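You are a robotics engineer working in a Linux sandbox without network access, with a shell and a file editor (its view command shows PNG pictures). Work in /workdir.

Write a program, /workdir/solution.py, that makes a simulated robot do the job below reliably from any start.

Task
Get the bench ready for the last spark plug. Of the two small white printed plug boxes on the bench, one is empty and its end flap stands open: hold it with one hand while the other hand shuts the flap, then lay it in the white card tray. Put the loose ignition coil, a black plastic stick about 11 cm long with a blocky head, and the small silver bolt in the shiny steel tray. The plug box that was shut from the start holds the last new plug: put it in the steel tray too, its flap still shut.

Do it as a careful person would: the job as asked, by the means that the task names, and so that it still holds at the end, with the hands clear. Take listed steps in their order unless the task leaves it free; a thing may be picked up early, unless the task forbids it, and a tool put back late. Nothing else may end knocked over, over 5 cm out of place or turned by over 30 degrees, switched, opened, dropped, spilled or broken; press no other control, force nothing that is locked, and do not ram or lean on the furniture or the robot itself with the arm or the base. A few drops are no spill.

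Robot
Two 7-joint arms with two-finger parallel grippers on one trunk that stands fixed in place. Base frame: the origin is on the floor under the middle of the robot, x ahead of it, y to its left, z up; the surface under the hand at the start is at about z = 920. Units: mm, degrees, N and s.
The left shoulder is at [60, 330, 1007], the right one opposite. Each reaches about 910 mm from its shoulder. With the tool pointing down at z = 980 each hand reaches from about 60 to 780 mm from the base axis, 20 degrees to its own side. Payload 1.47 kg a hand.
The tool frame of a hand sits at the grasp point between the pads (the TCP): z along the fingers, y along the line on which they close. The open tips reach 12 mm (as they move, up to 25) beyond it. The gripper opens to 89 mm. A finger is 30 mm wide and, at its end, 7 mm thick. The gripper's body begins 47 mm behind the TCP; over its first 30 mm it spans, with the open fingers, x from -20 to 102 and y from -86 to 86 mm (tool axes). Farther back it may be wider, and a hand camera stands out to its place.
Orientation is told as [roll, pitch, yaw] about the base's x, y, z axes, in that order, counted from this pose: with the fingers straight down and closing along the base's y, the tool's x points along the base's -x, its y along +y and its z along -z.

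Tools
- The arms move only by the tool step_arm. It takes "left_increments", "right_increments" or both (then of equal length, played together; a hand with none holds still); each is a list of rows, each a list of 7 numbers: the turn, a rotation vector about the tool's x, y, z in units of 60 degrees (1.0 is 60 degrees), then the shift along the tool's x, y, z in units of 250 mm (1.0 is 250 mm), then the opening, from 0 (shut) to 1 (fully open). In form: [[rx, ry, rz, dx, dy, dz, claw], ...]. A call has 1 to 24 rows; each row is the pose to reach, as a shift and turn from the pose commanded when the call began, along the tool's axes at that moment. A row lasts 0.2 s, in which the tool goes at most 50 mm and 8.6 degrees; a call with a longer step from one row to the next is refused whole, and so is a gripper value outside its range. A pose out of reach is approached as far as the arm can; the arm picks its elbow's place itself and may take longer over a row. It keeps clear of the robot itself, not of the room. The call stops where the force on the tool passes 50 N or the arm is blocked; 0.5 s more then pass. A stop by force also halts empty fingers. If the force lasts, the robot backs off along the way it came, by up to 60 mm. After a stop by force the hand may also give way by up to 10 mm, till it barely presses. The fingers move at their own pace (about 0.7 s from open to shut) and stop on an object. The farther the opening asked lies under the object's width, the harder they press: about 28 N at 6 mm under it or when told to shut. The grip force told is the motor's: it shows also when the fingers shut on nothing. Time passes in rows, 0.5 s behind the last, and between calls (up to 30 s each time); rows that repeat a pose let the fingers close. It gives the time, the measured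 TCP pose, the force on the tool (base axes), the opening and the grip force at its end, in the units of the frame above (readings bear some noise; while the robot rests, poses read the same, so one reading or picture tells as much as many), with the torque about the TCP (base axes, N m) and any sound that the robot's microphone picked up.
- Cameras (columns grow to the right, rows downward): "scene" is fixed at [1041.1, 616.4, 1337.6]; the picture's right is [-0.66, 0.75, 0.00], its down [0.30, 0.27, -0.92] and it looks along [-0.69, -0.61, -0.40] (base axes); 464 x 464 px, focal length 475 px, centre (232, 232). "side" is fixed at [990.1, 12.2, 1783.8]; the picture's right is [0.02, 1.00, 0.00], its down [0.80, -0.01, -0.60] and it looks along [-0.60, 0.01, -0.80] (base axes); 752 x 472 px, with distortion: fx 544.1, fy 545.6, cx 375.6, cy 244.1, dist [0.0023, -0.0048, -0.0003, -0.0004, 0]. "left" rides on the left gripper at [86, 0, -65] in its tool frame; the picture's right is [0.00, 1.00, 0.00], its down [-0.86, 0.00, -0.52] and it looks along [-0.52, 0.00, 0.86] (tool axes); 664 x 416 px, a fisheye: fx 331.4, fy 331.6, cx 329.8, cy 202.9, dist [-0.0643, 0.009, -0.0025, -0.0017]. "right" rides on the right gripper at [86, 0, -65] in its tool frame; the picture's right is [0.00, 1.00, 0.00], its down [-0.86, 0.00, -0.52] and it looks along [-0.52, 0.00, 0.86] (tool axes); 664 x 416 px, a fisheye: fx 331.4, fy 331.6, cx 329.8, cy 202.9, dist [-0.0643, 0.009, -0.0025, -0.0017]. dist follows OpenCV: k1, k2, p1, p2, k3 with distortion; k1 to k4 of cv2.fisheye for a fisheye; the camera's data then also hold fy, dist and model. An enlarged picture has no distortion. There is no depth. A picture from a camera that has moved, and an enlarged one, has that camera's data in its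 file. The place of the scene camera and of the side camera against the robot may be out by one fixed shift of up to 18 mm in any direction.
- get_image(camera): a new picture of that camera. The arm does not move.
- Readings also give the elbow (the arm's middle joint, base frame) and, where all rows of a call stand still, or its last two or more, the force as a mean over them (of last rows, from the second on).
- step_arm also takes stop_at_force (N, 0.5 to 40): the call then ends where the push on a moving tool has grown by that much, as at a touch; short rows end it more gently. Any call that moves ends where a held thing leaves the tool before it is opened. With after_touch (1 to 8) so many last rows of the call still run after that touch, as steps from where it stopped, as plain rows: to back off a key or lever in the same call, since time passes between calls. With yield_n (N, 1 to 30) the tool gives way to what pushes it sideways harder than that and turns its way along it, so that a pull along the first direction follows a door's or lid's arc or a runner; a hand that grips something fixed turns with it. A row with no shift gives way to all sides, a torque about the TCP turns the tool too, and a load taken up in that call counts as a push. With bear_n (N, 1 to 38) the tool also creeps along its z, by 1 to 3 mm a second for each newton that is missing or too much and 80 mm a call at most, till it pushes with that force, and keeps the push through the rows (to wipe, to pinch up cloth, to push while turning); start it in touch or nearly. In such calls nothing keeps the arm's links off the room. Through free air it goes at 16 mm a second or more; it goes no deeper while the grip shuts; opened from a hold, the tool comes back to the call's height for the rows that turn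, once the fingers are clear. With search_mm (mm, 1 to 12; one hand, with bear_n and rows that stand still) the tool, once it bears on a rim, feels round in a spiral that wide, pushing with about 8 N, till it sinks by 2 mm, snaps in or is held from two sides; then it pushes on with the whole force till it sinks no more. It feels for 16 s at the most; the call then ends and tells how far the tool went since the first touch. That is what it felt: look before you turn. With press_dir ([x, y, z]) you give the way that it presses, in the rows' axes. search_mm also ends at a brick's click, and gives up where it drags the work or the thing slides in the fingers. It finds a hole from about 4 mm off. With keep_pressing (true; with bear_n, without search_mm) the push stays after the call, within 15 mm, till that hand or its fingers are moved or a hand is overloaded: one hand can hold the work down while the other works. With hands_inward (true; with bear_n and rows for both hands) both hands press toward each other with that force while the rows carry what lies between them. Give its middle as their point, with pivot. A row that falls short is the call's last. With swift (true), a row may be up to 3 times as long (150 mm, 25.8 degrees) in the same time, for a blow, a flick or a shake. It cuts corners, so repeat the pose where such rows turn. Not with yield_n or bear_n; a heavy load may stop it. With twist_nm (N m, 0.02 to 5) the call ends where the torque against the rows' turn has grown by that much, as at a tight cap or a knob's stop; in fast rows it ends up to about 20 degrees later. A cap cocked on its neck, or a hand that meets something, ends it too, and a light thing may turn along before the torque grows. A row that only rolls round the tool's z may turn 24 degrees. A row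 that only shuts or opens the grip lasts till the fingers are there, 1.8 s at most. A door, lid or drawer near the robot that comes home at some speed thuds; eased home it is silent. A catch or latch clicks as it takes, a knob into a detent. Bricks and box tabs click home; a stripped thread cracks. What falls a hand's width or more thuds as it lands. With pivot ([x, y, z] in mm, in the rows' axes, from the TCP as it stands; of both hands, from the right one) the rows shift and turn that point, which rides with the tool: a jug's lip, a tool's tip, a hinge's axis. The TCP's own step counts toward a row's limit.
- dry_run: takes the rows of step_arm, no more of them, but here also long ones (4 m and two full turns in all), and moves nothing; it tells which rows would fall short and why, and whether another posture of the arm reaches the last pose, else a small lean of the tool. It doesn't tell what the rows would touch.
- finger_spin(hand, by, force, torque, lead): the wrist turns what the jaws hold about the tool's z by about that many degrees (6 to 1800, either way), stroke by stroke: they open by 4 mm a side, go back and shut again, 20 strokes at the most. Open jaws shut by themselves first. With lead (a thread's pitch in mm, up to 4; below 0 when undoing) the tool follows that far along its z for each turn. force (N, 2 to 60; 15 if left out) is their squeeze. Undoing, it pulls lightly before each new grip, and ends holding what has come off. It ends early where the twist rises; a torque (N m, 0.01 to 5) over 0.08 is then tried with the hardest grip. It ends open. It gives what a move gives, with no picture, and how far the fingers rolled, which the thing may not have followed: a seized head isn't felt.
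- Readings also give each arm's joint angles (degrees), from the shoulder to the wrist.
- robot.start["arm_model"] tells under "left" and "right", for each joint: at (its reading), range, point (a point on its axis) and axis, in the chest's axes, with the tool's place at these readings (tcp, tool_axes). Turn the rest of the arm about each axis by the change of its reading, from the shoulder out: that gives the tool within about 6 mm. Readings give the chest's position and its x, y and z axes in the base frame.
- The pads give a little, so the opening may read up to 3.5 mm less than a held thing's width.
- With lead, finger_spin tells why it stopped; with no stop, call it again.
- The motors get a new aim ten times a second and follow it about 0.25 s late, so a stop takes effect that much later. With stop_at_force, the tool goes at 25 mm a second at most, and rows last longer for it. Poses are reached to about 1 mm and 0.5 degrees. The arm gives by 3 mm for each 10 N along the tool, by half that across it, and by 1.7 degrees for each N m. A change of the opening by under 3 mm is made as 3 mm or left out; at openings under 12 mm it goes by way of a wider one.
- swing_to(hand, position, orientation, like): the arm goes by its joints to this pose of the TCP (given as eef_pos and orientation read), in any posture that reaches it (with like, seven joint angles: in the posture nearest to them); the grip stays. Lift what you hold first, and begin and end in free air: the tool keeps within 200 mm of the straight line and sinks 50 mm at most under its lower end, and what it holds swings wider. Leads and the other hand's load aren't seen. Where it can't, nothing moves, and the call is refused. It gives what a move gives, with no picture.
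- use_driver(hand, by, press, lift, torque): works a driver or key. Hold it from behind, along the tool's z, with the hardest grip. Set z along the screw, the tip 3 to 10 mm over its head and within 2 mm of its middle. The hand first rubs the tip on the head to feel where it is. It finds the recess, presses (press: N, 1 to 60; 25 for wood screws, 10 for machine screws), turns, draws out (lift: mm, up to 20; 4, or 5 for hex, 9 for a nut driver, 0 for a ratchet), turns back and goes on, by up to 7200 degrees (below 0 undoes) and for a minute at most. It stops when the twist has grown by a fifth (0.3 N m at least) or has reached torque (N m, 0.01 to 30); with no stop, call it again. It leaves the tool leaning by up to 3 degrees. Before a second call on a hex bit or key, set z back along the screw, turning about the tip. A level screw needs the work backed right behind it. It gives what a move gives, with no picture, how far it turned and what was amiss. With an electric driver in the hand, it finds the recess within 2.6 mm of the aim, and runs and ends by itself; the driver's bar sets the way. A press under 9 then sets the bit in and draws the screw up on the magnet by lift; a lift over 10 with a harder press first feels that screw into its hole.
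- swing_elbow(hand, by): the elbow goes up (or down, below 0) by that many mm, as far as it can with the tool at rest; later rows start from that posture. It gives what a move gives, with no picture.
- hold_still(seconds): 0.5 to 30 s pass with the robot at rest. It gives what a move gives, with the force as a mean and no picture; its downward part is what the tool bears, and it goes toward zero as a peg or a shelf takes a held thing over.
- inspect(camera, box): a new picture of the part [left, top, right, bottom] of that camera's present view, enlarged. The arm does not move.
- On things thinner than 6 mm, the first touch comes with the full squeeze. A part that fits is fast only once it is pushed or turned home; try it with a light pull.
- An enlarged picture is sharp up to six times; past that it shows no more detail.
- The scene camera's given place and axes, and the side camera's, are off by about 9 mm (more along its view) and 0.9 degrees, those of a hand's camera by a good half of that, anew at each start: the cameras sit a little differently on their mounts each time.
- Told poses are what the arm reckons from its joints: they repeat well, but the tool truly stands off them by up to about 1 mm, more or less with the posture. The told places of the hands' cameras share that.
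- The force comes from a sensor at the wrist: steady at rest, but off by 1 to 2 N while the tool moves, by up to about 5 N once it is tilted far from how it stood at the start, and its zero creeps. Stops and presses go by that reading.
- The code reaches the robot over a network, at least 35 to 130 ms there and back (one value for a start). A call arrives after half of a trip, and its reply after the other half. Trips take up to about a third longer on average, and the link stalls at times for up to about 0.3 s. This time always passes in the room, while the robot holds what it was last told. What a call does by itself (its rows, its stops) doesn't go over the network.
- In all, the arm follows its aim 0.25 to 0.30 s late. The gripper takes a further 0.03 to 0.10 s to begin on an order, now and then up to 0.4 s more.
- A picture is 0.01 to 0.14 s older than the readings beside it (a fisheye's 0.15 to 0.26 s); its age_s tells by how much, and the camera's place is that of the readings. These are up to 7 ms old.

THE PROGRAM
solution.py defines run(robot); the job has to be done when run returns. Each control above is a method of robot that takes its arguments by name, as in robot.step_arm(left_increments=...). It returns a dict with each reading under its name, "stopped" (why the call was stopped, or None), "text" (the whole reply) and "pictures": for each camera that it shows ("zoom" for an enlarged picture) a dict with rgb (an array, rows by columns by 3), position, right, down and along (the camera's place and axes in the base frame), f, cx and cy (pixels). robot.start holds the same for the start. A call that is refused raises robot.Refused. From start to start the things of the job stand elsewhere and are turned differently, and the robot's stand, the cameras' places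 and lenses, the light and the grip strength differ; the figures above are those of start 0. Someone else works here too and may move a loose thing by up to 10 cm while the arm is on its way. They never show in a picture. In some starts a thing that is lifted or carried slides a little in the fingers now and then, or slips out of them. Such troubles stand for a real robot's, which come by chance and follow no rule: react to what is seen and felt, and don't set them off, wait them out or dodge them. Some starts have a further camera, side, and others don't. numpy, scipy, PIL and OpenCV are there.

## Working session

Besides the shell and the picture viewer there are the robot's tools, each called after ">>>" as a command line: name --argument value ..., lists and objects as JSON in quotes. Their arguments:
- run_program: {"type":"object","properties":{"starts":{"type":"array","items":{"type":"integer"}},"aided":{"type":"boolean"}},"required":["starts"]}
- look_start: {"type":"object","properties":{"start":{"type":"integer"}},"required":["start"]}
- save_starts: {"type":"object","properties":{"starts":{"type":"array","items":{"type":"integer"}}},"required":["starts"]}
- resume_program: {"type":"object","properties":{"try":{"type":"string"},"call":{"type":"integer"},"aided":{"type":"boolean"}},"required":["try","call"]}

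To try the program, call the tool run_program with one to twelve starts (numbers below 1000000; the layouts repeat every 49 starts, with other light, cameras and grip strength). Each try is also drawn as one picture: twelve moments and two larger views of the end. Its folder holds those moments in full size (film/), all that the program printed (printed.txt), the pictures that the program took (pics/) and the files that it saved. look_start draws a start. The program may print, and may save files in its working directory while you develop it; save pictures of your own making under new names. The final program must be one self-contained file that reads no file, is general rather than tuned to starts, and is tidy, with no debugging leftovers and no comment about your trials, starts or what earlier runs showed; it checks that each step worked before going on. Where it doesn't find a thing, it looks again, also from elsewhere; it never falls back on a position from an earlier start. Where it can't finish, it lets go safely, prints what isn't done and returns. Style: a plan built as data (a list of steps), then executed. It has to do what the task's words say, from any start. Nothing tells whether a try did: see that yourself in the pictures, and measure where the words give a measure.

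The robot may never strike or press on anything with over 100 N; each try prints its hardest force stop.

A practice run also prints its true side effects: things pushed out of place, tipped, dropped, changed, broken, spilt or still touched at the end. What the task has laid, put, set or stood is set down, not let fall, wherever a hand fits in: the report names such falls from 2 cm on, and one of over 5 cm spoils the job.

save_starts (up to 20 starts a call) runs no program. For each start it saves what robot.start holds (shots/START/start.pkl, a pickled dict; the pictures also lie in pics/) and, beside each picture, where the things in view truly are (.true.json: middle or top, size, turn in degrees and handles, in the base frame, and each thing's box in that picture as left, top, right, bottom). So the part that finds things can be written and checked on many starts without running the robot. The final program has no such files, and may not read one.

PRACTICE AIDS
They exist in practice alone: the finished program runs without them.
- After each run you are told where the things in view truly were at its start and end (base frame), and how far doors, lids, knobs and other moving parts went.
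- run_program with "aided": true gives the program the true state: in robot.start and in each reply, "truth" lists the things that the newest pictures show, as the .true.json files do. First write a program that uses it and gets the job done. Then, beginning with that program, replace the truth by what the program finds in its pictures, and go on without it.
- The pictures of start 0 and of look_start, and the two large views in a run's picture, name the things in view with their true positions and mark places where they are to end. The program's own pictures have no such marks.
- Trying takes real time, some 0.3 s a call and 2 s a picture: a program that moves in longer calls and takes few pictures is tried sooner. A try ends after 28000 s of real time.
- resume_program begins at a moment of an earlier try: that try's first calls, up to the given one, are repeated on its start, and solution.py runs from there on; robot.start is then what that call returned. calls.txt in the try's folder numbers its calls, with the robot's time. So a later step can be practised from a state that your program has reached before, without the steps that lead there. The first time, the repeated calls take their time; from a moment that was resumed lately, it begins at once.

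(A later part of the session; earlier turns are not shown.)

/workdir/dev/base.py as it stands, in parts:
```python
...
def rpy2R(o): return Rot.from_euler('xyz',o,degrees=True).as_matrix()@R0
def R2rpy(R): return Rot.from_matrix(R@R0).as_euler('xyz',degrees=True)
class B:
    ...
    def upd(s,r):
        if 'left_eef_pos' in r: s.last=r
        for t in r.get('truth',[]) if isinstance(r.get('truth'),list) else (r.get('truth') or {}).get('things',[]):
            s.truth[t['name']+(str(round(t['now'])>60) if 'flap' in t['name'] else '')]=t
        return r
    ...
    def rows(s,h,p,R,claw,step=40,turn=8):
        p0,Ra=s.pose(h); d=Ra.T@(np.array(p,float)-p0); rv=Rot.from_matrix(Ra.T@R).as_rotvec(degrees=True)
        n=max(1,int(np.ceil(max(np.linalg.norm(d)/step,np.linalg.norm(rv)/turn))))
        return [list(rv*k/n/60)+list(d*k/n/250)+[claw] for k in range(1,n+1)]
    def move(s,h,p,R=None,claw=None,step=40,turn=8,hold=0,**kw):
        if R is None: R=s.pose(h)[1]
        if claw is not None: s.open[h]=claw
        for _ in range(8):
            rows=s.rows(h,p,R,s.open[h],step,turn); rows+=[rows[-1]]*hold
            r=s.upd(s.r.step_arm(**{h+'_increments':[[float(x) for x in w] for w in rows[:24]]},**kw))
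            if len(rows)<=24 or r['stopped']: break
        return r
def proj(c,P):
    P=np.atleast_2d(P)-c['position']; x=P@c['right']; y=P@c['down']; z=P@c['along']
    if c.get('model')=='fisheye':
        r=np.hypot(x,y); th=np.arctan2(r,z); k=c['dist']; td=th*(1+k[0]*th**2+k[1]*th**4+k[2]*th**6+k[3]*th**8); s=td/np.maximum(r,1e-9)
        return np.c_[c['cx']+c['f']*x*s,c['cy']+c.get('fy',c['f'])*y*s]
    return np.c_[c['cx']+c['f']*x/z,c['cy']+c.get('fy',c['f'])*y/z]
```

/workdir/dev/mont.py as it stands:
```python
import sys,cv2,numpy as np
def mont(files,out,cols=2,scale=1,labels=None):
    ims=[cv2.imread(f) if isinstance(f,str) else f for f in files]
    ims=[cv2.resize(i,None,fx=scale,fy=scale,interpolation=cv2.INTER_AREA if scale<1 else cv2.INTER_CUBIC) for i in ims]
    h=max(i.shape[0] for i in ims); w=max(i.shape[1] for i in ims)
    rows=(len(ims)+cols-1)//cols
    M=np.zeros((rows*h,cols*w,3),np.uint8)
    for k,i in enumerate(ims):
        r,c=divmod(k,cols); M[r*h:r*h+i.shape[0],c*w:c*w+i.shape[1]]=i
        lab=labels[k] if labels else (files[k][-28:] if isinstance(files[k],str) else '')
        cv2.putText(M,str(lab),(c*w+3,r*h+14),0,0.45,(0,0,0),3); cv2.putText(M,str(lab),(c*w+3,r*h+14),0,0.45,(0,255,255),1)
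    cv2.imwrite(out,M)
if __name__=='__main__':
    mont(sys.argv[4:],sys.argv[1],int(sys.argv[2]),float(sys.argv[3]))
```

>>> run_program --starts '[0]' --aided true

```text
start 0: the program ran to its end; ended at 13 s after 22 calls; force stops 0; side effects: none; picture: runs/004_start0/film.png
truly, at the start (base frame, mm): number 1 plug box middle [427.0, -310.0, 932.0], turned -158.0 degrees; end flap middle [371.0, -332.0, 953.0], turned to 130.0 degrees (shut 0.0, open 170.0); white card tray middle [324.0, -133.0, 935.0], turned 76.0 degrees; coil bolt middle [305.0, 154.0, 925.0], turned -90.0 degrees; steel parts tray middle [281.0, 301.0, 932.0], turned 0.0 degrees; ignition coil middle [707.0, 339.0, 932.0], turned -82.0 degrees; number 3 plug box middle [650.0, -150.0, 932.0], turned -90.0 degrees; cardboard plug sleeve middle [473.0, -80.0, 927.0], turned -80.0 degrees; cardboard plug sleeve middle [514.0, -154.0, 927.0], turned -150.0 degrees; old number 2 spark plug middle [660.0, 111.0, 927.0], turned 96.0 degrees; old number 1 spark plug middle [646.0, 166.0, 927.0], turned 113.0 degrees; blue rag middle [545.0, -535.0, 926.0], its own corners [[473.0, -677.0, 923.0], [478.0, -676.0, 929.0], [480.0, -395.0, 929.0], [476.0, -396.0, 923.0]], 53% lying open; end flap middle [650.0, -200.0, 932.0], turned to 0.0 degrees (shut 0.0, open 170.0)
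truly, at the end (base frame, mm): number 1 plug box middle [427.0, -310.0, 932.0], turned -158.0 degrees; end flap middle [371.0, -332.0, 953.0], turned to 130.0 degrees (shut 0.0, open 170.0); white card tray middle [324.0, -133.0, 935.0], turned 76.0 degrees; coil bolt middle [305.0, 154.0, 925.0], turned -90.0 degrees; steel parts tray middle [281.0, 301.0, 932.0], turned 0.0 degrees; ignition coil middle [707.0, 339.0, 932.0], turned -82.0 degrees; number 3 plug box middle [650.0, -150.0, 932.0], turned -90.0 degrees; cardboard plug sleeve middle [514.0, -154.0, 927.0], turned -150.0 degrees; cardboard plug sleeve middle [473.0, -80.0, 927.0], turned -80.0 degrees; blue rag middle [545.0, -535.0, 926.0], its own corners [[473.0, -677.0, 923.0], [478.0, -676.0, 929.0], [480.0, -395.0, 929.0], [476.0, -396.0, 923.0]], 53% lying open; old number 1 spark plug middle [646.0, 166.0, 927.0], turned 113.0 degrees; old number 2 spark plug middle [660.0, 111.0, 927.0], turned 96.0 degrees; blue ratchet middle [746.0, -192.0, 934.0], turned -93.0 degrees; blue ratchet reverse lever middle [740.0, -103.0, 937.0], turned to 25.0 degrees (shut -25.0, open 25.0); wire brush middle [700.0, -570.0, 940.0], turned -78.0 degrees
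truly, parts that move: end flap turns from 0 (shut) to 170 (open) degrees: 130 at the start, 130 to 130 on the way, 130 at the end; end flap turns from 0 (shut) to 170 (open) degrees: 0 at the start, 0 to 0 on the way, 0 at the end; blue ratchet reverse lever turns from -25 (shut) to 25 (open) degrees: 25 at the start, 25 to 25 on the way, 25 at the end; end flap turns from 0 (shut) to 170 (open) degrees: 130 at the start, 130 to 130 on the way, 130 at the end
 25.0], 'yaw': -158.0, 'tilt': 0, 'foot_top_z': [920.0, 945.0]}, {'name': 'end flap', 'centre': [371.0, -332.0, 953.0], 'handles': [[365.0, -335.0, 959.0]], 'moves': 'turns', 'axis': [-0.37, 0.93, 0.0], 'pivot': [380.0, -329.0, 945.0], 'now': 130.0, 'shut_open': [0.0, 170.0]}, {'name': 'white card tray', 'centre': [324.0, -133.0, 935.0], 'size': [140.0, 90.0, 30.0], 'yaw': 76.0, 'tilt': 0, 'foot_top_z': [920.0, 950.0]}, {'name': 'coil bolt', 'centre': [305.0, 154.0, 925.0], 'size': [12.0, 12.0, 27.0], 'yaw': -90.0, 'tilt': 81, 'foot_top_z': [916.0, 934.0]}, {'name': 'steel parts tray', 'centre': [281.0, 301.0, 932.0], 'size': [150.0, 110.0, 25.0], 'yaw': 0.0, 'tilt': 0, 'foot_top_z': [920.0, 945.0]}, {'name': 'ignition coil', 'centre': [707.0, 339.0, 932.0], 'size': [25.0, 48.0, 105.0], 'yaw': -82.0, 'tilt': 89, 'foot_top_z': [918.0, 946.0]}, {'name': 'number 3 plug box', 'centre': [650.0, -150.0, 932.0], 'size': [100.0, 25.0, 25.0], 'yaw': -90.0, 'tilt': 0, 'foot_top_z': [920.0, 945.0]}, {'name': 'cardboard plug sleeve', 'centre': [514.0, -154.0, 927.0], 'size': [16.0, 16.0, 33.0], 'yaw': -150.0, 'tilt': 90, 'foot_top_z': [917.0, 938.0]}, {'name': 'cardboard plug sleeve', 'centre': [473.0, -80.0, 927.0], 'size': [16.0, 16.0, 33.0], 'yaw': -80.0, 'tilt': 90, 'foot_top_z': [917.0, 938.0]}, {'name': 'blue rag', 'centre':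 [545.0, -535.0, 926.0], 'corners': [[614.0, -674.0, 923.0], [615.0, -393.0, 923.0], [476.0, -396.0, 923.0], [473.0, -677.0, 923.0]], 'top_z': 933.0, 'own_corners': [[473.0, -677.0, 923.0], [478.0, -676.0, 929.0], [480.0, -395.0, 929.0], [476.0, -396.0, 923.0]], 'lies_open': 0.53}, {'name': 'old number 1 spark plug', 'centre': [646.0, 166.0, 927.0], 'size': [16.0, 15.0, 92.0], 'yaw': 113.0, 'tilt': 92, 'foot_top_z': [914.0, 940.0]}, {'name': 'old number 2 spark plug', 'centre': [660.0, 111.0, 927.0], 'size': [16.0, 15.0, 92.0], 'yaw': 96.0, 'tilt': 92, 'foot_top_z': [914.0, 940.0]}, {'name': 'blue ratchet', 'centre': [746.0, -192.0, 934.0], 'size': [256.0, 31.0, 25.0], 'yaw': -93.0, 'tilt': 90, 'foot_top_z': [917.0, 951.0]}, {'name': 'blue ratchet reverse lever', 'centre': [740.0, -103.0, 937.0], 'handles': [[739.0, -107.0, 939.0]], 'moves': 'turns', 'axis': [-1.0, 0.05, 0.0], 'pivot': [742.0, -99.0, 935.0], 'now': 25.0, 'shut_open': [-25.0, 25.0]}, {'name': 'wire brush', 'centre': [700.0, -570.0, 940.0], 'size': [266.0, 30.0, 40.0], 'yaw': -78.0, 'tilt': 0, 'foot_top_z': [920.0, 960.0], 'handles': [[684.0, -496.0, 953.0]]}], 'pictures': {}}
```

```bash
cd /workdir/runs/004_start0; ls . pics; cut -c1-700 printed.txt; cat calls.txt | cut -c1-200
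```

```text
.:
calls.txt
film
film.png
pics
printed.txt
solution.py

pics:
000_left.json
000_left.png
000_right.json
000_right.png
000_scene.json
000_scene.png
000_side.json
000_side.png
002_right.json
002_right.png
003_zoom.json
003_zoom.png
004_right.json
004_right.png
005_zoom.json
005_zoom.png
007_right.json
007_right.png
008_zoom.json
008_zoom.png
011_right.json
011_right.png
012_zoom.json
012_zoom.png
014_left.json
014_left.png
015_zoom.json
015_zoom.png
018_left.json
018_left.png
019_zoom.json
019_zoom.png
020_side.json
020_side.png
021_zoom.json
021_zoom.png
022_scene.json
022_scene.png
023_zoom.json
023_zoom.png
dict_keys(['stopped', 'text', 'clock', 'left_eef_pos', 'left_orientation', 'left_contact_force', 'left_moment', 'left_finger_gap', 'left_grasp_force', 'left_joint angles', 'left_elbow', 'right_eef_pos', 'right_orientation', 'right_contact_force', 'right_moment', 'right_finger_gap', 'right_grasp_force', 'right_joint angles', 'right_elbow', 'chest position', 'chest axes', 'truth', 'pictures', 'arm_model'])
[{'name': 'number 1 plug box', 'centre': [427.0, -310.0, 932.0], 'size': [100.0, 25.0, 25.0], 'yaw': -158.0, 'tilt': 0, 'foot_top_z': [920.0, 945.0]}, {'name': 'end flap', 'centre': [371.0, -332.0, 953.0], 'handles': [[365.0, -335.0, 959.0]], 'moves': 'turns', 'axis': [-0.37, 0.93, 0.0], 'pivot': [380.0, -329.0, 945.0], 'now': 130.0, 'shut_open': [0.0, 170.0]}, {'name': 'white card tray', 'centre': [324.0, -133.0, 935.0], 'size': [140.0, 90.0, 30.0], 'yaw': 76.0, 'tilt': 0, 'foot_top_z': [920.0, 950.0]}, {'name': 'coil bolt', 'centre': [305.0, 154.0, 925.0], 'size': [12.0, 12.0, 27.0], 'yaw': -90.0, 'tilt': 81, 'foot_top_z': [916.0, 934.0]}, {'name': 'steel parts tray', 'centre': [281.0, 301
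['Refused', 'start']
clock: 1.4
left_eef_pos: [386.4, 62.2, 1183.4]
left_orientation: [0.0, 0.0, 0.0]
left_contact_force: [0.0, 0.1, 0.1]
left_moment: [0.0, 0.0, 0.0]
left_finger_gap: 88.8
left_grasp_force: 0.1
left_joint angles: [36.7, -6.6, 2.4, 88.3, 0.2, 98.3, -140.9]
left_elbow: [73.1, 317.0, 1303.9]
right_eef_pos: [426.6, -310.5, 1082.1]
right_orientation: [-0.1, 0.2, 0.0]
right_contact_force: [-0.2, 0.5, -0.3]
right_moment: [-0.09, -0.03, 0.01]
right_finger_gap: 88.8
right_grasp_force: 0.0
right_joint angles: [78.6, -43.6, -50.6, 116.9, -32.2, 93.9, -145.2]
right_elbow: [65.1, -512.9, 1242.1]
right joints allow a turn about the tool's z of: [350.0, -70.0]
chest position: [-0.0, 0.0, 1007.1]
chest axes: [[1.0, 0.0, 0.0], [0.0, 1.0, 0.0], [0.0, 0.0, 1.0]] dict_keys([])
{'position': array([ 340.6, -310.2, 1146.4]), 'right': array([-0.,  1., -0.]), 'down': array([0.9, 0. , 0.5]), 'along': array([ 0.5, -0. , -0.9]), 'f': 811.7, 'cx': 334.2, 'cy': 478.9, 'age_s': 0.185, 'rgb': (664, 664, 3)} 2.45 times; it has an f, cx and cy of its own None 3.7546093463897705
{'position': array([ 340.5, -310.1, 1146.1]), 'right': array([-0.,  1., -0.]), 'down': array([0.9, 0. , 0.5]), 'along': array([ 0.5,  0. , -0.9]), 'f': 1937.7, 'cx': 585.1, 'cy': 1151.3, 'age_s': 0.188, 'rgb': (664, 664, 3)} 5.85 times; it has an f, cx and cy of its own None 3.143095016479492
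clock: 4.4
left_eef_pos: [386.5, 62.7, 1183.4]
left_orientation: [0.0, 0.0, 0.0]
left_contact_force: [0.1, 0.0, -0.1]
left_moment: [0.01, 0.0, -0.01]
left_finger_gap: 88.8
left_grasp_force: 0.0
left_joint angles: [36.7, -6.6, 2.3, 88.3, 0.3, 98.3, -140.9]
left_elbow: [73.1, 317.0, 1303.9]
right_eef_pos: [393.1, -323.9, 1054.3]
right_orientation: [-1.1, -0.5, 68.2]
right_contact_force: [0.2, -0.2, -0.4]
right_moment: [0.02, 0.02, 0.0]
right_finger_gap: 88.8
right_grasp_force: 0.1
right_joint angles: [122.6, -96.7, -34.8, 120.8, -62.6, 139.1, -176.0]
right_elbow: [244.8, -563.0, 1015.9]
right joints allow a turn about the tool's z of: [360.0, -10.0]
the right forearm leant on something, up to 33 N
chest position: [-0.0, 0.2, 1007.1]
chest axes: [[1.0, 0.0002, 0.0], [-0.0002, 1.0, -0.0002], [0.0, 0.0002, 1.0]]
stops so far: 1
stopped in row 10 (right hand): the arm was blocked; the commanded pose is now the measured one
{'position': array([ 359.7, -404.1, 1117.6]), 'right': array([-0.9,  0.4, -0. ]), 'down': array([0.3, 0.8, 0.5]), 'along': array([ 0.2,  0.5, -0.9]), 'f': 1274.6, 'cx': 179.8, 'cy': 531.2, 'age_s': 0.176, 'rgb': (664, 664, 3)} 3.85 times; it has an f, cx and cy of its own None 3.6510322093963623
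clock: 5.6
left_eef_pos: [386.5, 62.1, 1183.3]
left_orientation: [0.0, 0.0, 0.0]
left_contact_force: [-0.1, 0.2, -0.1]
left_moment: [-0.02, -0.02, 0.0]
left_finger_gap: 88.8
left_grasp_force: 0.0
left_joint angles: [36.7, -6.6, 2.4, 88.3, 0.3, 98.3, -140.9]
left_elbow: [74.0, 316.8, 1304.0]
right_eef_pos: [388.5, -324.6, 1049.6]
right_orientation: [-1.3, -0.3, 61.0]
right_contact_force: [-0.3, -0.2, 0.0]
right_moment: [0.02, -0.05, 0.0]
right_finger_gap: 88.8
right_grasp_force: 0.1
right_joint angles: [120.4, -96.3, -36.0, 122.4, -61.8, 137.5, -169.3]
right_elbow: [236.0, -570.1, 1017.0]
right joints allow a turn about the tool's z of: [360.0, -10.0]
the right forearm leant on something, up to 44 N
chest position: [-0.0, 0.0, 1007.1]
chest axes: [[1.0, 0.0, 0.0], [0.0, 1.0, 0.0], [0.0, 0.0, 1.0]]
stops so far: 2
stopped in row 3 (right hand): the arm was blocked (forearm on something outside); the commanded pose is now the measured one
{'position': array([ 345.2, -399.8, 1113.1]), 'right': array([-0.9,  0.5, -0. ]), 'down': array([0.4, 0.8, 0.5]), 'along': array([ 0.3,  0.4, -0.9]), 'f': 1289.0, 'cx': 222.7, 'cy': 510.1, 'age_s': 0.204, 'rgb': (664, 664, 3)} 3.89 times; it has an f, cx and cy of its own None 3.7029192447662354
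clock: 8.9
left_eef_pos: [707.0, 339.7, 1051.7]
left_orientation: [0.0, 0.0, 0.0]
left_contact_force: [0.1, 0.0, -0.4]
left_moment: [0.01, 0.01, 0.0]
left_finger_gap: 88.8
left_grasp_force: 0.1
left_joint angles: [-9.9, 44.7, 22.6, 40.1, -15.8, 97.2, -175.4]
left_elbow: [300.0, 350.9, 1181.1]
right_eef_pos: [388.6, -324.4, 1049.7]
right_orientation: [-1.3, -0.4, 61.0]
right_contact_force: [-0.1, 0.0, -0.1]
right_moment: [0.0, -0.02, -0.01]
right_finger_gap: 88.8
right_grasp_force: 0.0
right_joint angles: [120.3, -96.3, -35.9, 122.4, -61.8, 137.5, -169.4]
right_elbow: [236.0, -570.1, 1017.0]
left joints allow a turn about the tool's z of: [0.0, -360.0]
the right forearm leant on something, up to 7 N
chest position: [-0.0, 0.1, 1007.1]
chest axes: [[1.0, 0.0001, 0.0], [-0.0001, 1.0, -0.0001], [0.0, 0.0001, 1.0]]
stops so far: 2
{'position': array([ 620.9,  340.2, 1116.2]), 'right': array([-0.,  1., -0.]), 'down': array([0.9, 0. , 0.5]), 'along': array([ 0.5, -0. , -0.9]), 'f': 749.8, 'cx': 337.2, 'cy': 423.8, 'age_s': 0.192, 'rgb': (664, 664, 3)} 2.26 times; it has an f, cx and cy of its own None 3.4423465728759766
clock: 12.3
left_eef_pos: [304.8, 153.6, 1045.4]
left_orientation: [0.0, 0.0, 0.0]
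left_contact_force: [0.1, 0.1, -0.1]
left_moment: [-0.02, 0.03, -0.01]
left_finger_gap: 88.8
left_grasp_force: 0.1
left_joint angles: [-3.6, -41.2, 28.2, 134.5, 18.2, 83.4, -163.7]
left_elbow: [-95.8, 295.0, 1258.0]
right_eef_pos: [388.3, -324.6, 1049.7]
right_orientation: [-1.3, -0.4, 61.0]
right_contact_force: [-0.5, -0.2, -0.1]
right_moment: [0.03, -0.07, 0.0]
right_finger_gap: 88.8
right_grasp_force: 0.0
right_joint angles: [120.3, -96.3, -35.9, 122.4, -61.8, 137.5, -169.3]
right_elbow: [236.0, -570.1, 1017.0]
left joints allow a turn about the tool's z of: [120.0, -360.0]
the right forearm leant on something, up to 10 N
chest position: [-0.1, 0.1, 1007.1]
chest axes: [[1.0, 0.0, 0.0001], [0.0, 1.0, -0.0001], [-0.0001, 0.0001, 1.0]]
stops so far: 2
{'position': array([ 218.3,  154.2, 1109.5]), 'right': array([-0.,  1., -0.]), 'down': array([0.9, 0. , 0.5]), 'along': array([ 0.5,  0. , -0.9]), 'f': 1942.8, 'cx': 336.6, 'cy': 542.3, 'age_s': 0.178, 'rgb': (664, 664, 3)} 5.86 times; it has an f, cx and cy of its own None 3.5363621711730957
{'position': array([ 990.1,   12.2, 1783.8]), 'right': array([0., 1., 0.]), 'down': array([ 0.8, -0. , -0.6]), 'along': array([-0.6,  0. , -0.8]), 'f': 4287.7, 'cx': 1845.4, 'cy': 228.6, 'age_s': 0.113, 'rgb': (472, 752, 3)}
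{'position': array([1041.1,  616.4, 1337.6]), 'right': array([-0.7,  0.7,  0. ]), 'down': array([ 0.3,  0.3, -0.9]), 'along': array([-0.7, -0.6, -0.4]), 'f': 2756.8, 'cx': 852.6, 'cy': 469.8, 'age_s': 0.075, 'rgb': (464, 464, 3)}
{'stopped': None, 'text': 'left hand would fall short: row 1 (row 1: the arm is stretched; short by 161.0 mm and 0.0 degrees; no clear posture reaches the last pose from here)', 'left hand would fall short': 'row 1 (row 1: the arm is stretched; short by 161.0 mm and 0.0 degrees; no clear posture reaches the last pose from here)', 'truth': [{'name': 'number 1 plug box', 'centre': [427.0, -310.0, 932.0], 'size': [100.0, 25.0, 25.0], 'yaw': -158.0, 'tilt': 0, 'foot_top_z': [920.0, 945.0]}, {'name': 'end flap', 'centre': [371.0, -332.0, 953.0], 'handles': [[365.0, -335.0, 959.0]], 'moves': 'turns', 'axis': [-0.37, 0.93, 0.0], 'pivot': [380.0, -329.0, 945.0], 'now': 130.0, 'shut_open': [0.0, 170.
1 1.4 s step_arm
2 1.5 s get_image
3 1.6 s inspect
4 1.7 s get_image
5 1.8 s inspect
6 4.4 s step_arm
7 4.4 s get_image
8 4.5 s inspect
9 5.6 s step_arm
10 5.7 s get_image
11 5.8 s inspect
12 8.9 s step_arm
13 9.0 s get_image
14 9.1 s inspect
15 12.3 s step_arm
16 12.3 s get_image
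17 12.5 s inspect
18 12.6 s get_image
19 12.6 s inspect
20 12.7 s get_image
21 12.8 s inspect
22 12.9 s dry_run
```

```bash
cd /workdir/runs/004_start0; python3 ../../dev/mont.py /tmp/a.png 3 0.8 pics/{003,005,008,012,015,019}_zoom.png; python3 ../../dev/mont.py /tmp/b.png 2 1 pics/{021,023}_zoom.png pics/002_right.png pics/014_left.png
```

```text
(no output)
```

View /tmp/a.png

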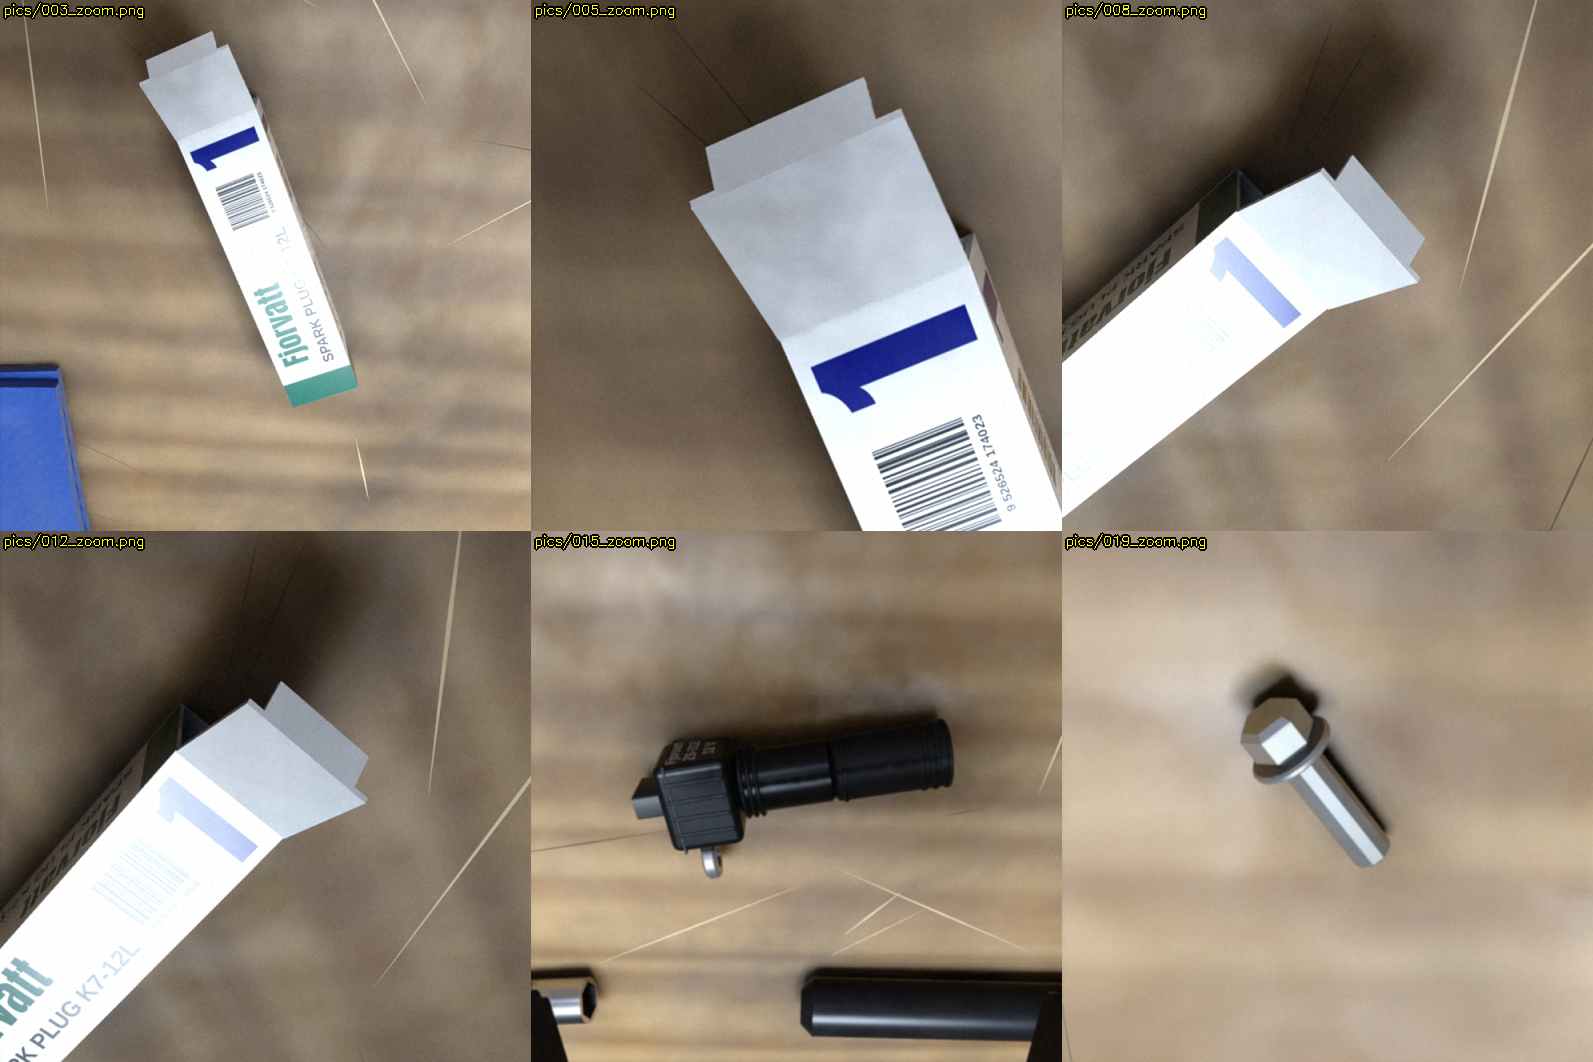

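View /tmp/b.png

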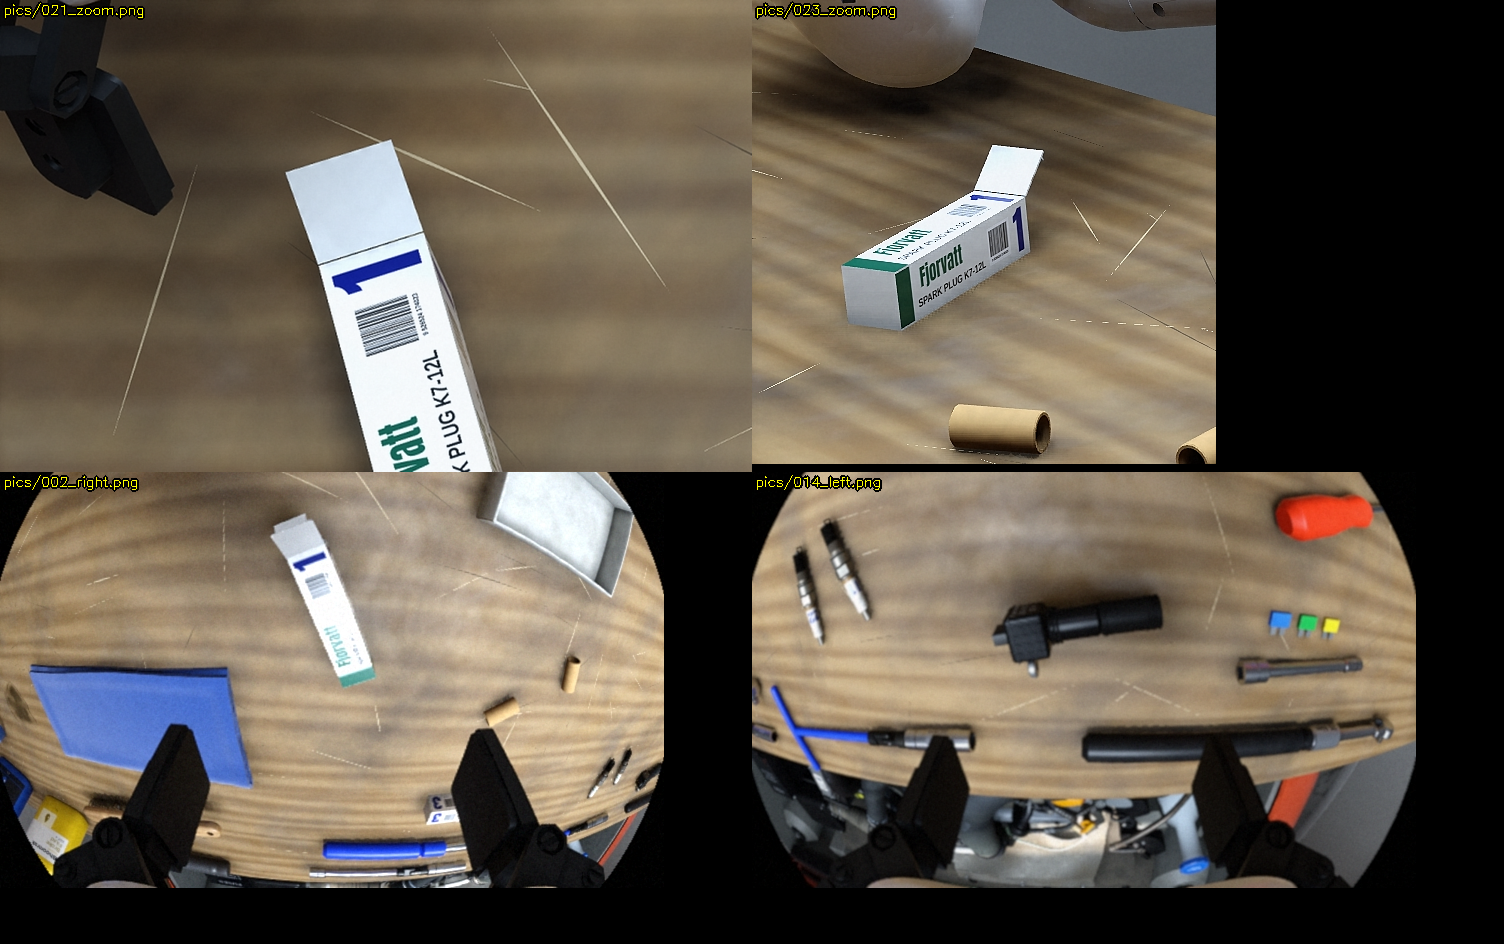

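View /workdir/runs/004_start0/film.png

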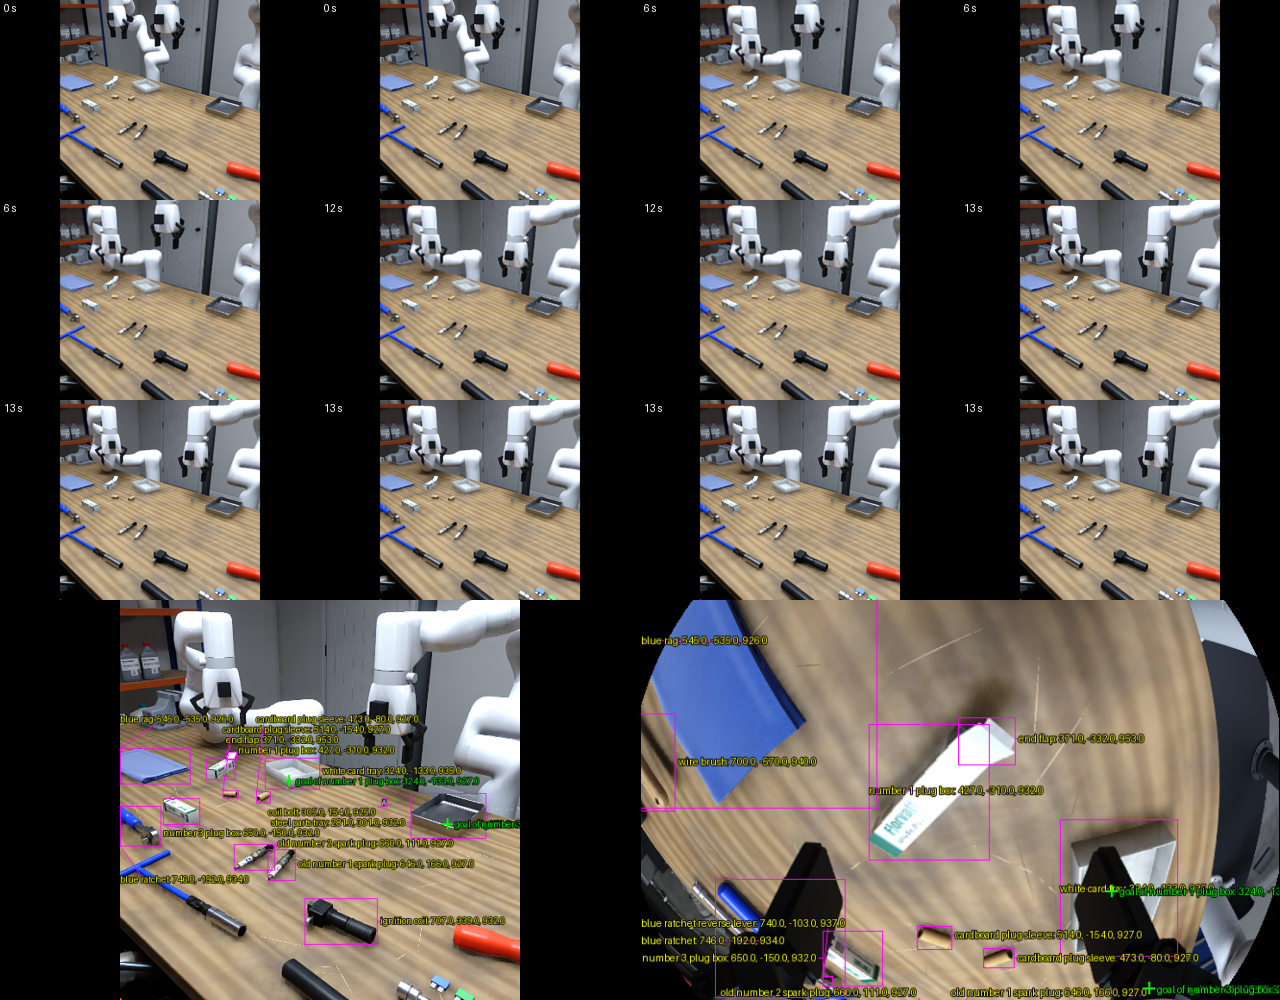

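```bash
cd /workdir; cat > dev/kin0.py <<'E'
def axis_turn(a,deg):
    t=np.radians(deg); K=np.array([[0,-a[2],a[1]],[a[2],0,-a[0]],[-a[1],a[0],0]])
    return np.eye(3)+np.sin(t)*K+(1-np.cos(t))*K@K
class Kin:
    def __init__(s,start,h):
        m=start['arm_model'][h]; C=np.array(start['chest axes']).T; o=np.array(start['chest position'])
        s.at=np.array(m['at']); s.rng=np.array(m['range']); s.pt=np.array(m['point'])@C.T+o; ax=np.array(m['axis'])@C.T; s.ax=ax/np.linalg.norm(ax,axis=1)[:,None]
        s.tcp=C@m['tcp']+o; s.R=Rot.from_matrix(C@np.array(m['tool_axes']).T).as_matrix()
    def fk(s,q):
        R=np.eye(3); t=np.zeros(3); P=[];A=[]
        for i in range(7):
            P.append(R@s.pt[i]+t); A.append(R@s.ax[i])
            Ri=axis_turn(s.ax[i],q[i]-s.at[i]); t=t+R@(s.pt[i]-Ri@s.pt[i]); R=R@Ri
        return R@s.tcp+t,R@s.R,np.array(P),np.array(A)
    def ik(s,p,R,q0=None):
        if q0 is None:
            d=np.array(p)-s.pt[0]; b=np.degrees(np.arctan2(d[1],d[0]))*s.ax[0][2]
            q=np.array([b,10,0,80,0,90,0.]); _,Rq,_,A=s.fk(q)
            q[6]=np.degrees(np.arctan2(np.cross(Rq[:,0],R[:,0])@A[6],Rq[:,0]@R[:,0]))
        else: q=np.array(q0,float)
        lo,hi=s.rng[:,0]+10,s.rng[:,1]-10
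        q=np.clip(q,lo,hi)
        for it in range(60):
            pq,Rq,P,A=s.fk(q)
            e=np.r_[p-pq,300*Rot.from_matrix(R@Rq.T).as_rotvec()]
            J=np.r_[np.cross(A,pq-P).T,300*A.T]*np.pi/180
            W=np.array([0,0,.02,0,.02,0,0])
            out=np.clip(q,lo,hi)-q; act=(out!=0)*1.0
            H=J.T@J+np.diag(W**2+act**2+1e-3*(1+min(e@e,1e4)*0.05)); g=J.T@e-W**2*q+act**2*out
            dq=np.linalg.solve(H,g); dq*=min(1,20/max(np.abs(dq).max(),1e-9)); q=q+dq
            if np.abs(dq).max()<0.02: break
        return q,np.linalg.norm(e)
E
cat > dev/e2.py <<'E'
def run(robot):
    b=B(robot); K={h:Kin(robot.start,h) for h in('left','right')}
    def swing(h,p,R):
        q,e=K[h].ik(np.array(p,float),R); t=time.time(); c0=b.last['clock']
        try: r=b.upd(robot.swing_to(hand=h,position=[float(x) for x in p],orientation=[float(x) for x in R2rpy(R)],like=[float(x) for x in q]))
        except robot.Refused as x: print('REFUSED',h,p,q,x); return
        print('swing',h,np.array(p),'want',q,round(e,2),'got',np.array(r[h+'_joint angles']),r[h+'_eef_pos'],r[h+'_orientation'],'dt',round(r['clock']-c0,1),round(time.time()-t,1),r['stopped'],'fk',K[h].fk(r[h+'_joint angles'])[0])
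        return r
    def mv(h,p,R,**k):
        c0=b.last['clock']; t=time.time()
        r=b.move(h,p,R,**k); q,e=K[h].ik(np.array(p,float),R)
        print('step',h,np.array(p),'mine',q,round(e,2),'got',np.array(r[h+'_joint angles']),r[h+'_eef_pos'],r[h+'_orientation'],r[h+'_elbow'],'dt',round(r['clock']-c0,1),round(time.time()-t,1),r['stopped'])
    r=swing('left',[450,300,1200],rpy2R([0,0,180])); print(r['text'])
    swing('right',[450,-300,1200],rpy2R([0,0,180]))
    swing('right',[450,-300,1000],rpy2R([0,0,180]))
    mv('right',[450,-300,1000],rpy2R([0,0,90]))
    mv('right',[450,-50,1000],rpy2R([0,0,90]))
    mv('right',[650,-350,1000],rpy2R([0,0,170]))
    mv('right',[350,-150,1000],rpy2R([0,0,-90]))
    mv('right',[450,-300,1000],rpy2R([0,0,180]))
    swing('right',[450,-300,1000],rpy2R([0,0,180]))
    swing('right',[450,-250,990],rpy2R([0,0,150]))
    swing('right',[450,-200,990],rpy2R([0,0,120]))
    swing('right',[450,-150,990],rpy2R([0,0,90]))
    swing('right',[450,-150,990],rpy2R([0,0,-60]))
    swing('right',[450,-150,1050],rpy2R([0,0,90]))
    swing('left',[450,150,1050],rpy2R([0,0,-90]))
    b.move('left',[450,150,1050],claw=0,hold=4)
    b.move('right',[450,-150,1050],claw=0.3,hold=4)
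    mv('right',[450,-40,1050],rpy2R([0,0,90]))
    for y in (100,80,70,60,50,40): 
        print(y,robot.dry_run(left_increments=b.rows('left',[450,y,1050],rpy2R([0,0,-90]),0))['text'])
    mv('left',[450,100,1050],rpy2R([0,0,-90]))
    for cam in ('side','scene'):
        r=b.upd(robot.get_image(camera=cam)); u,v=proj(r['pictures'][cam],[450,30,1150])[0]
        z=robot.inspect(camera=cam,box=[int(u-130),max(0,int(v-110)),int(u+130),int(v+110)])
    mv('left',[450,200,1050],rpy2R([0,0,-90]))
    swing('left',[450,200,1080],rpy2R([-59,0,0])@axis_turn([0,0,1],90))
    robot.get_image(camera='left'); robot.inspect(camera='left',box=[200,0,464,264])
    swing('left',[450,300,1200],rpy2R([0,0,180]))
    for tilt in (10,20,30,40,45,50):
        for x in (807,907):
            R=axis_turn([0,1,0],-tilt)@rpy2R([0,0,90]); q,e=K['left'].ik(np.array([x,289,945.]),R)
            print(tilt,x,q,round(e,1),robot.dry_run(left_increments=b.rows('left',[x,289,945],R,0,60,12))['text'][:200])
E
cat dev/base.py dev/kin0.py dev/e2.py > solution.py
```

```text
(no output)
```

>>> run_program --starts '[0]'

```text
start 0: the program ran to its end; ended at 56 s after 46 calls; force stops 0; side effects: none; picture: runs/005_start0/film.png
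truly, at the start (base frame, mm): number 1 plug box middle [427.0, -310.0, 932.0], turned -158.0 degrees; end flap middle [371.0, -332.0, 953.0], turned to 130.0 degrees (shut 0.0, open 170.0); white card tray middle [324.0, -133.0, 935.0], turned 76.0 degrees; coil bolt middle [305.0, 154.0, 925.0], turned -90.0 degrees; steel parts tray middle [281.0, 301.0, 932.0], turned 0.0 degrees; ignition coil middle [707.0, 339.0, 932.0], turned -82.0 degrees; number 3 plug box middle [650.0, -150.0, 932.0], turned -90.0 degrees; cardboard plug sleeve middle [473.0, -80.0, 927.0], turned -80.0 degrees; cardboard plug sleeve middle [514.0, -154.0, 927.0], turned -150.0 degrees; old number 2 spark plug middle [660.0, 111.0, 927.0], turned 96.0 degrees; old number 1 spark plug middle [646.0, 166.0, 927.0], turned 113.0 degrees; blue rag middle [545.0, -535.0, 926.0], its own corners [[473.0, -677.0, 923.0], [478.0, -676.0, 929.0], [480.0, -395.0, 929.0], [476.0, -396.0, 923.0]], 53% lying open; end flap middle [650.0, -200.0, 932.0], turned to 0.0 degrees (shut 0.0, open 170.0)
truly, at the end (base frame, mm): number 1 plug box middle [427.0, -310.0, 932.0], turned -158.0 degrees; end flap middle [371.0, -332.0, 953.0], turned to 130.0 degrees (shut 0.0, open 170.0); white card tray middle [324.0, -133.0, 935.0], turned 76.0 degrees; coil bolt middle [305.0, 154.0, 925.0], turned -90.0 degrees; steel parts tray middle [281.0, 301.0, 932.0], turned 0.0 degrees; ignition coil middle [707.0, 339.0, 932.0], turned -82.0 degrees; number 3 plug box middle [650.0, -150.0, 932.0], turned -90.0 degrees; cardboard plug sleeve middle [473.0, -80.0, 927.0], turned -80.0 degrees; cardboard plug sleeve middle [514.0, -154.0, 927.0], turned -150.0 degrees; end flap middle [650.0, -200.0, 932.0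], turned to 0.0 degrees (shut 0.0, open 170.0); old number 2 spark plug middle [660.0, 111.0, 927.0], turned 96.0 degrees; old number 1 spark plug middle [646.0, 166.0, 927.0], turned 113.0 degrees; blue ratchet reverse lever middle [740.0, -103.0, 937.0], turned to 25.0 degrees (shut -25.0, open 25.0); blue ratchet square drive middle [766.0, -81.0, 936.0], turned to 0.0 degrees (shut 0.0, open 360.0); blue ratchet middle [746.0, -192.0, 934.0], turned -93.0 degrees; red screwdriver middle [585.0, 565.0, 933.0], turned -31.0 degrees
truly, parts that move: end flap turns from 0 (shut) to 170 (open) degrees: 130 at the start, 130 to 130 on the way, 130 at the end; end flap turns from 0 (shut) to 170 (open) degrees: 0 at the start, 0 to 0 on the way, 0 at the end; blue ratchet reverse lever turns from -25 (shut) to 25 (open) degrees: 25 at the start, 25 to 25 on the way, 25 at the end; blue ratchet square drive turns from 0 (shut) to 360 (open) degrees: 0 at the start, 0 to 0 on the way, 0 at the end
9 126.6] 0.0 got [ 23.8   1.5  13.1 101.5  -0.5  77.3 126.9] [449.7, -39.8, 1050.2] [0.1, 0.3, 90.2] [109.1, -294.9, 1299.1] dt 1.2 1.3 None
100 every row is in reach
80 every row is in reach
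70 every row is in reach
60 every row is in reach
50 every row is in reach
40 every row is in reach
step left [ 450  100 1050] mine [ 30.5  -5.2  -0.  109.1   0.   76.1 120.5] 0.0 got [ 23.4  -5.2   7.  109.1   0.3  76.2 120.3] [449.6, 99.9, 1049.4] [0.1, 0.3, -89.9] [81.0, 314.1, 1304.2] dt 1.5 0.9 None
step left [ 450  200 1050] mine [ 18.4 -13.2  -0.  117.2  -0.   76.  108.4] 0.03 got [ 17.9 -13.5   0.3 117.4   0.3  75.8 108.2] [450.0, 200.4, 1050.5] [0.2, -0.3, -90.0] [43.1, 335.0, 1304.0] dt 1.6 1.7 None
swing left [ 450  200 1080] want [ -0.8 -13.5  -9.4 127.5  55.8  84.9  64.8] 0.0 got [  0.7 -13.6 -10.7 127.6  55.6  84.6  64.9] [450.2, 200.1, 1079.9] [0.2, -59.0, -90.2] dt 2.1 2.3 None fk [ 449.8  199.9 1079.5]
swing left [ 450  300 1200] want [  4.4 -11.3   0.   90.2   0.  101.1   4.4] 0.0 got [  8.5 -11.4  -3.3  90.2  -0.6 101.1   5. ] [449.6, 299.6, 1200.5] [0.1, 0.1, 180.0] dt 2.2 2.3 None fk [ 449.7  299.  1200.4]
10 807 [  3.4  65.   -0.5  22.7  -0.1  82.2 -86.7] 6.9 every row is in reach
10 907 [  3.   74.3  -0.6  10.8   0.2  77.3 -87.2] 80.6 left hand would fall short: row 7, 8, 9 (row 7: the arm is stretched; short by 49.0 mm and 8.0 degrees; no clear posture reaches the last pose from here)
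20 807 [  3.8  44.4  -0.7  63.1  -0.9  52.6 -86.1] 0.0 every row is in reach
20 907 [  3.1  75.8  -1.1   9.8   0.1  71.  -87. ] 49.7 left hand would fall short: row 8, 9 (row 8: the arm is stretched; short by 43.0 mm and 7.0 degrees; no clear posture reaches the last pose from here)
30 807 [  4.6  37.2  -1.5  80.   -1.6  32.8 -85.2] 0.0 every row is in reach
30 907 [  3.4  73.4  -1.7  17.    0.   59.4 -86.7] 23.1 left hand would fall short: row 9 (row 9: the arm is stretched; short by 33.0 mm and 6.0 degrees; no clear posture reaches the last pose from here; it does with the tool turned by [0.0, -30.0, 0.0] de
40 807 [  6.2  34.   -3.5  91.4  -2.4  14.7 -83.9] 0.0 every row is in reach
40 907 [  3.8  60.4  -1.7  45.8  -1.4  33.9 -85.6] 0.0 every row is in reach
45 807 [  7.6  33.6  -5.2  95.7  -2.3   5.9 -83.4] 0.0 every row is in reach
45 907 [  4.3  56.6  -2.4  55.7  -1.7  22.8 -84.9] 0.0 every row is in reach
50 807 [  9.4  33.9  -7.3  99.1  -1.   -2.7 -83.7] 0.0 every row is in reach
50 907 [  4.9  54.9  -3.5  62.2  -1.8  13.  -84.1] 0.0 every row is in reach
```

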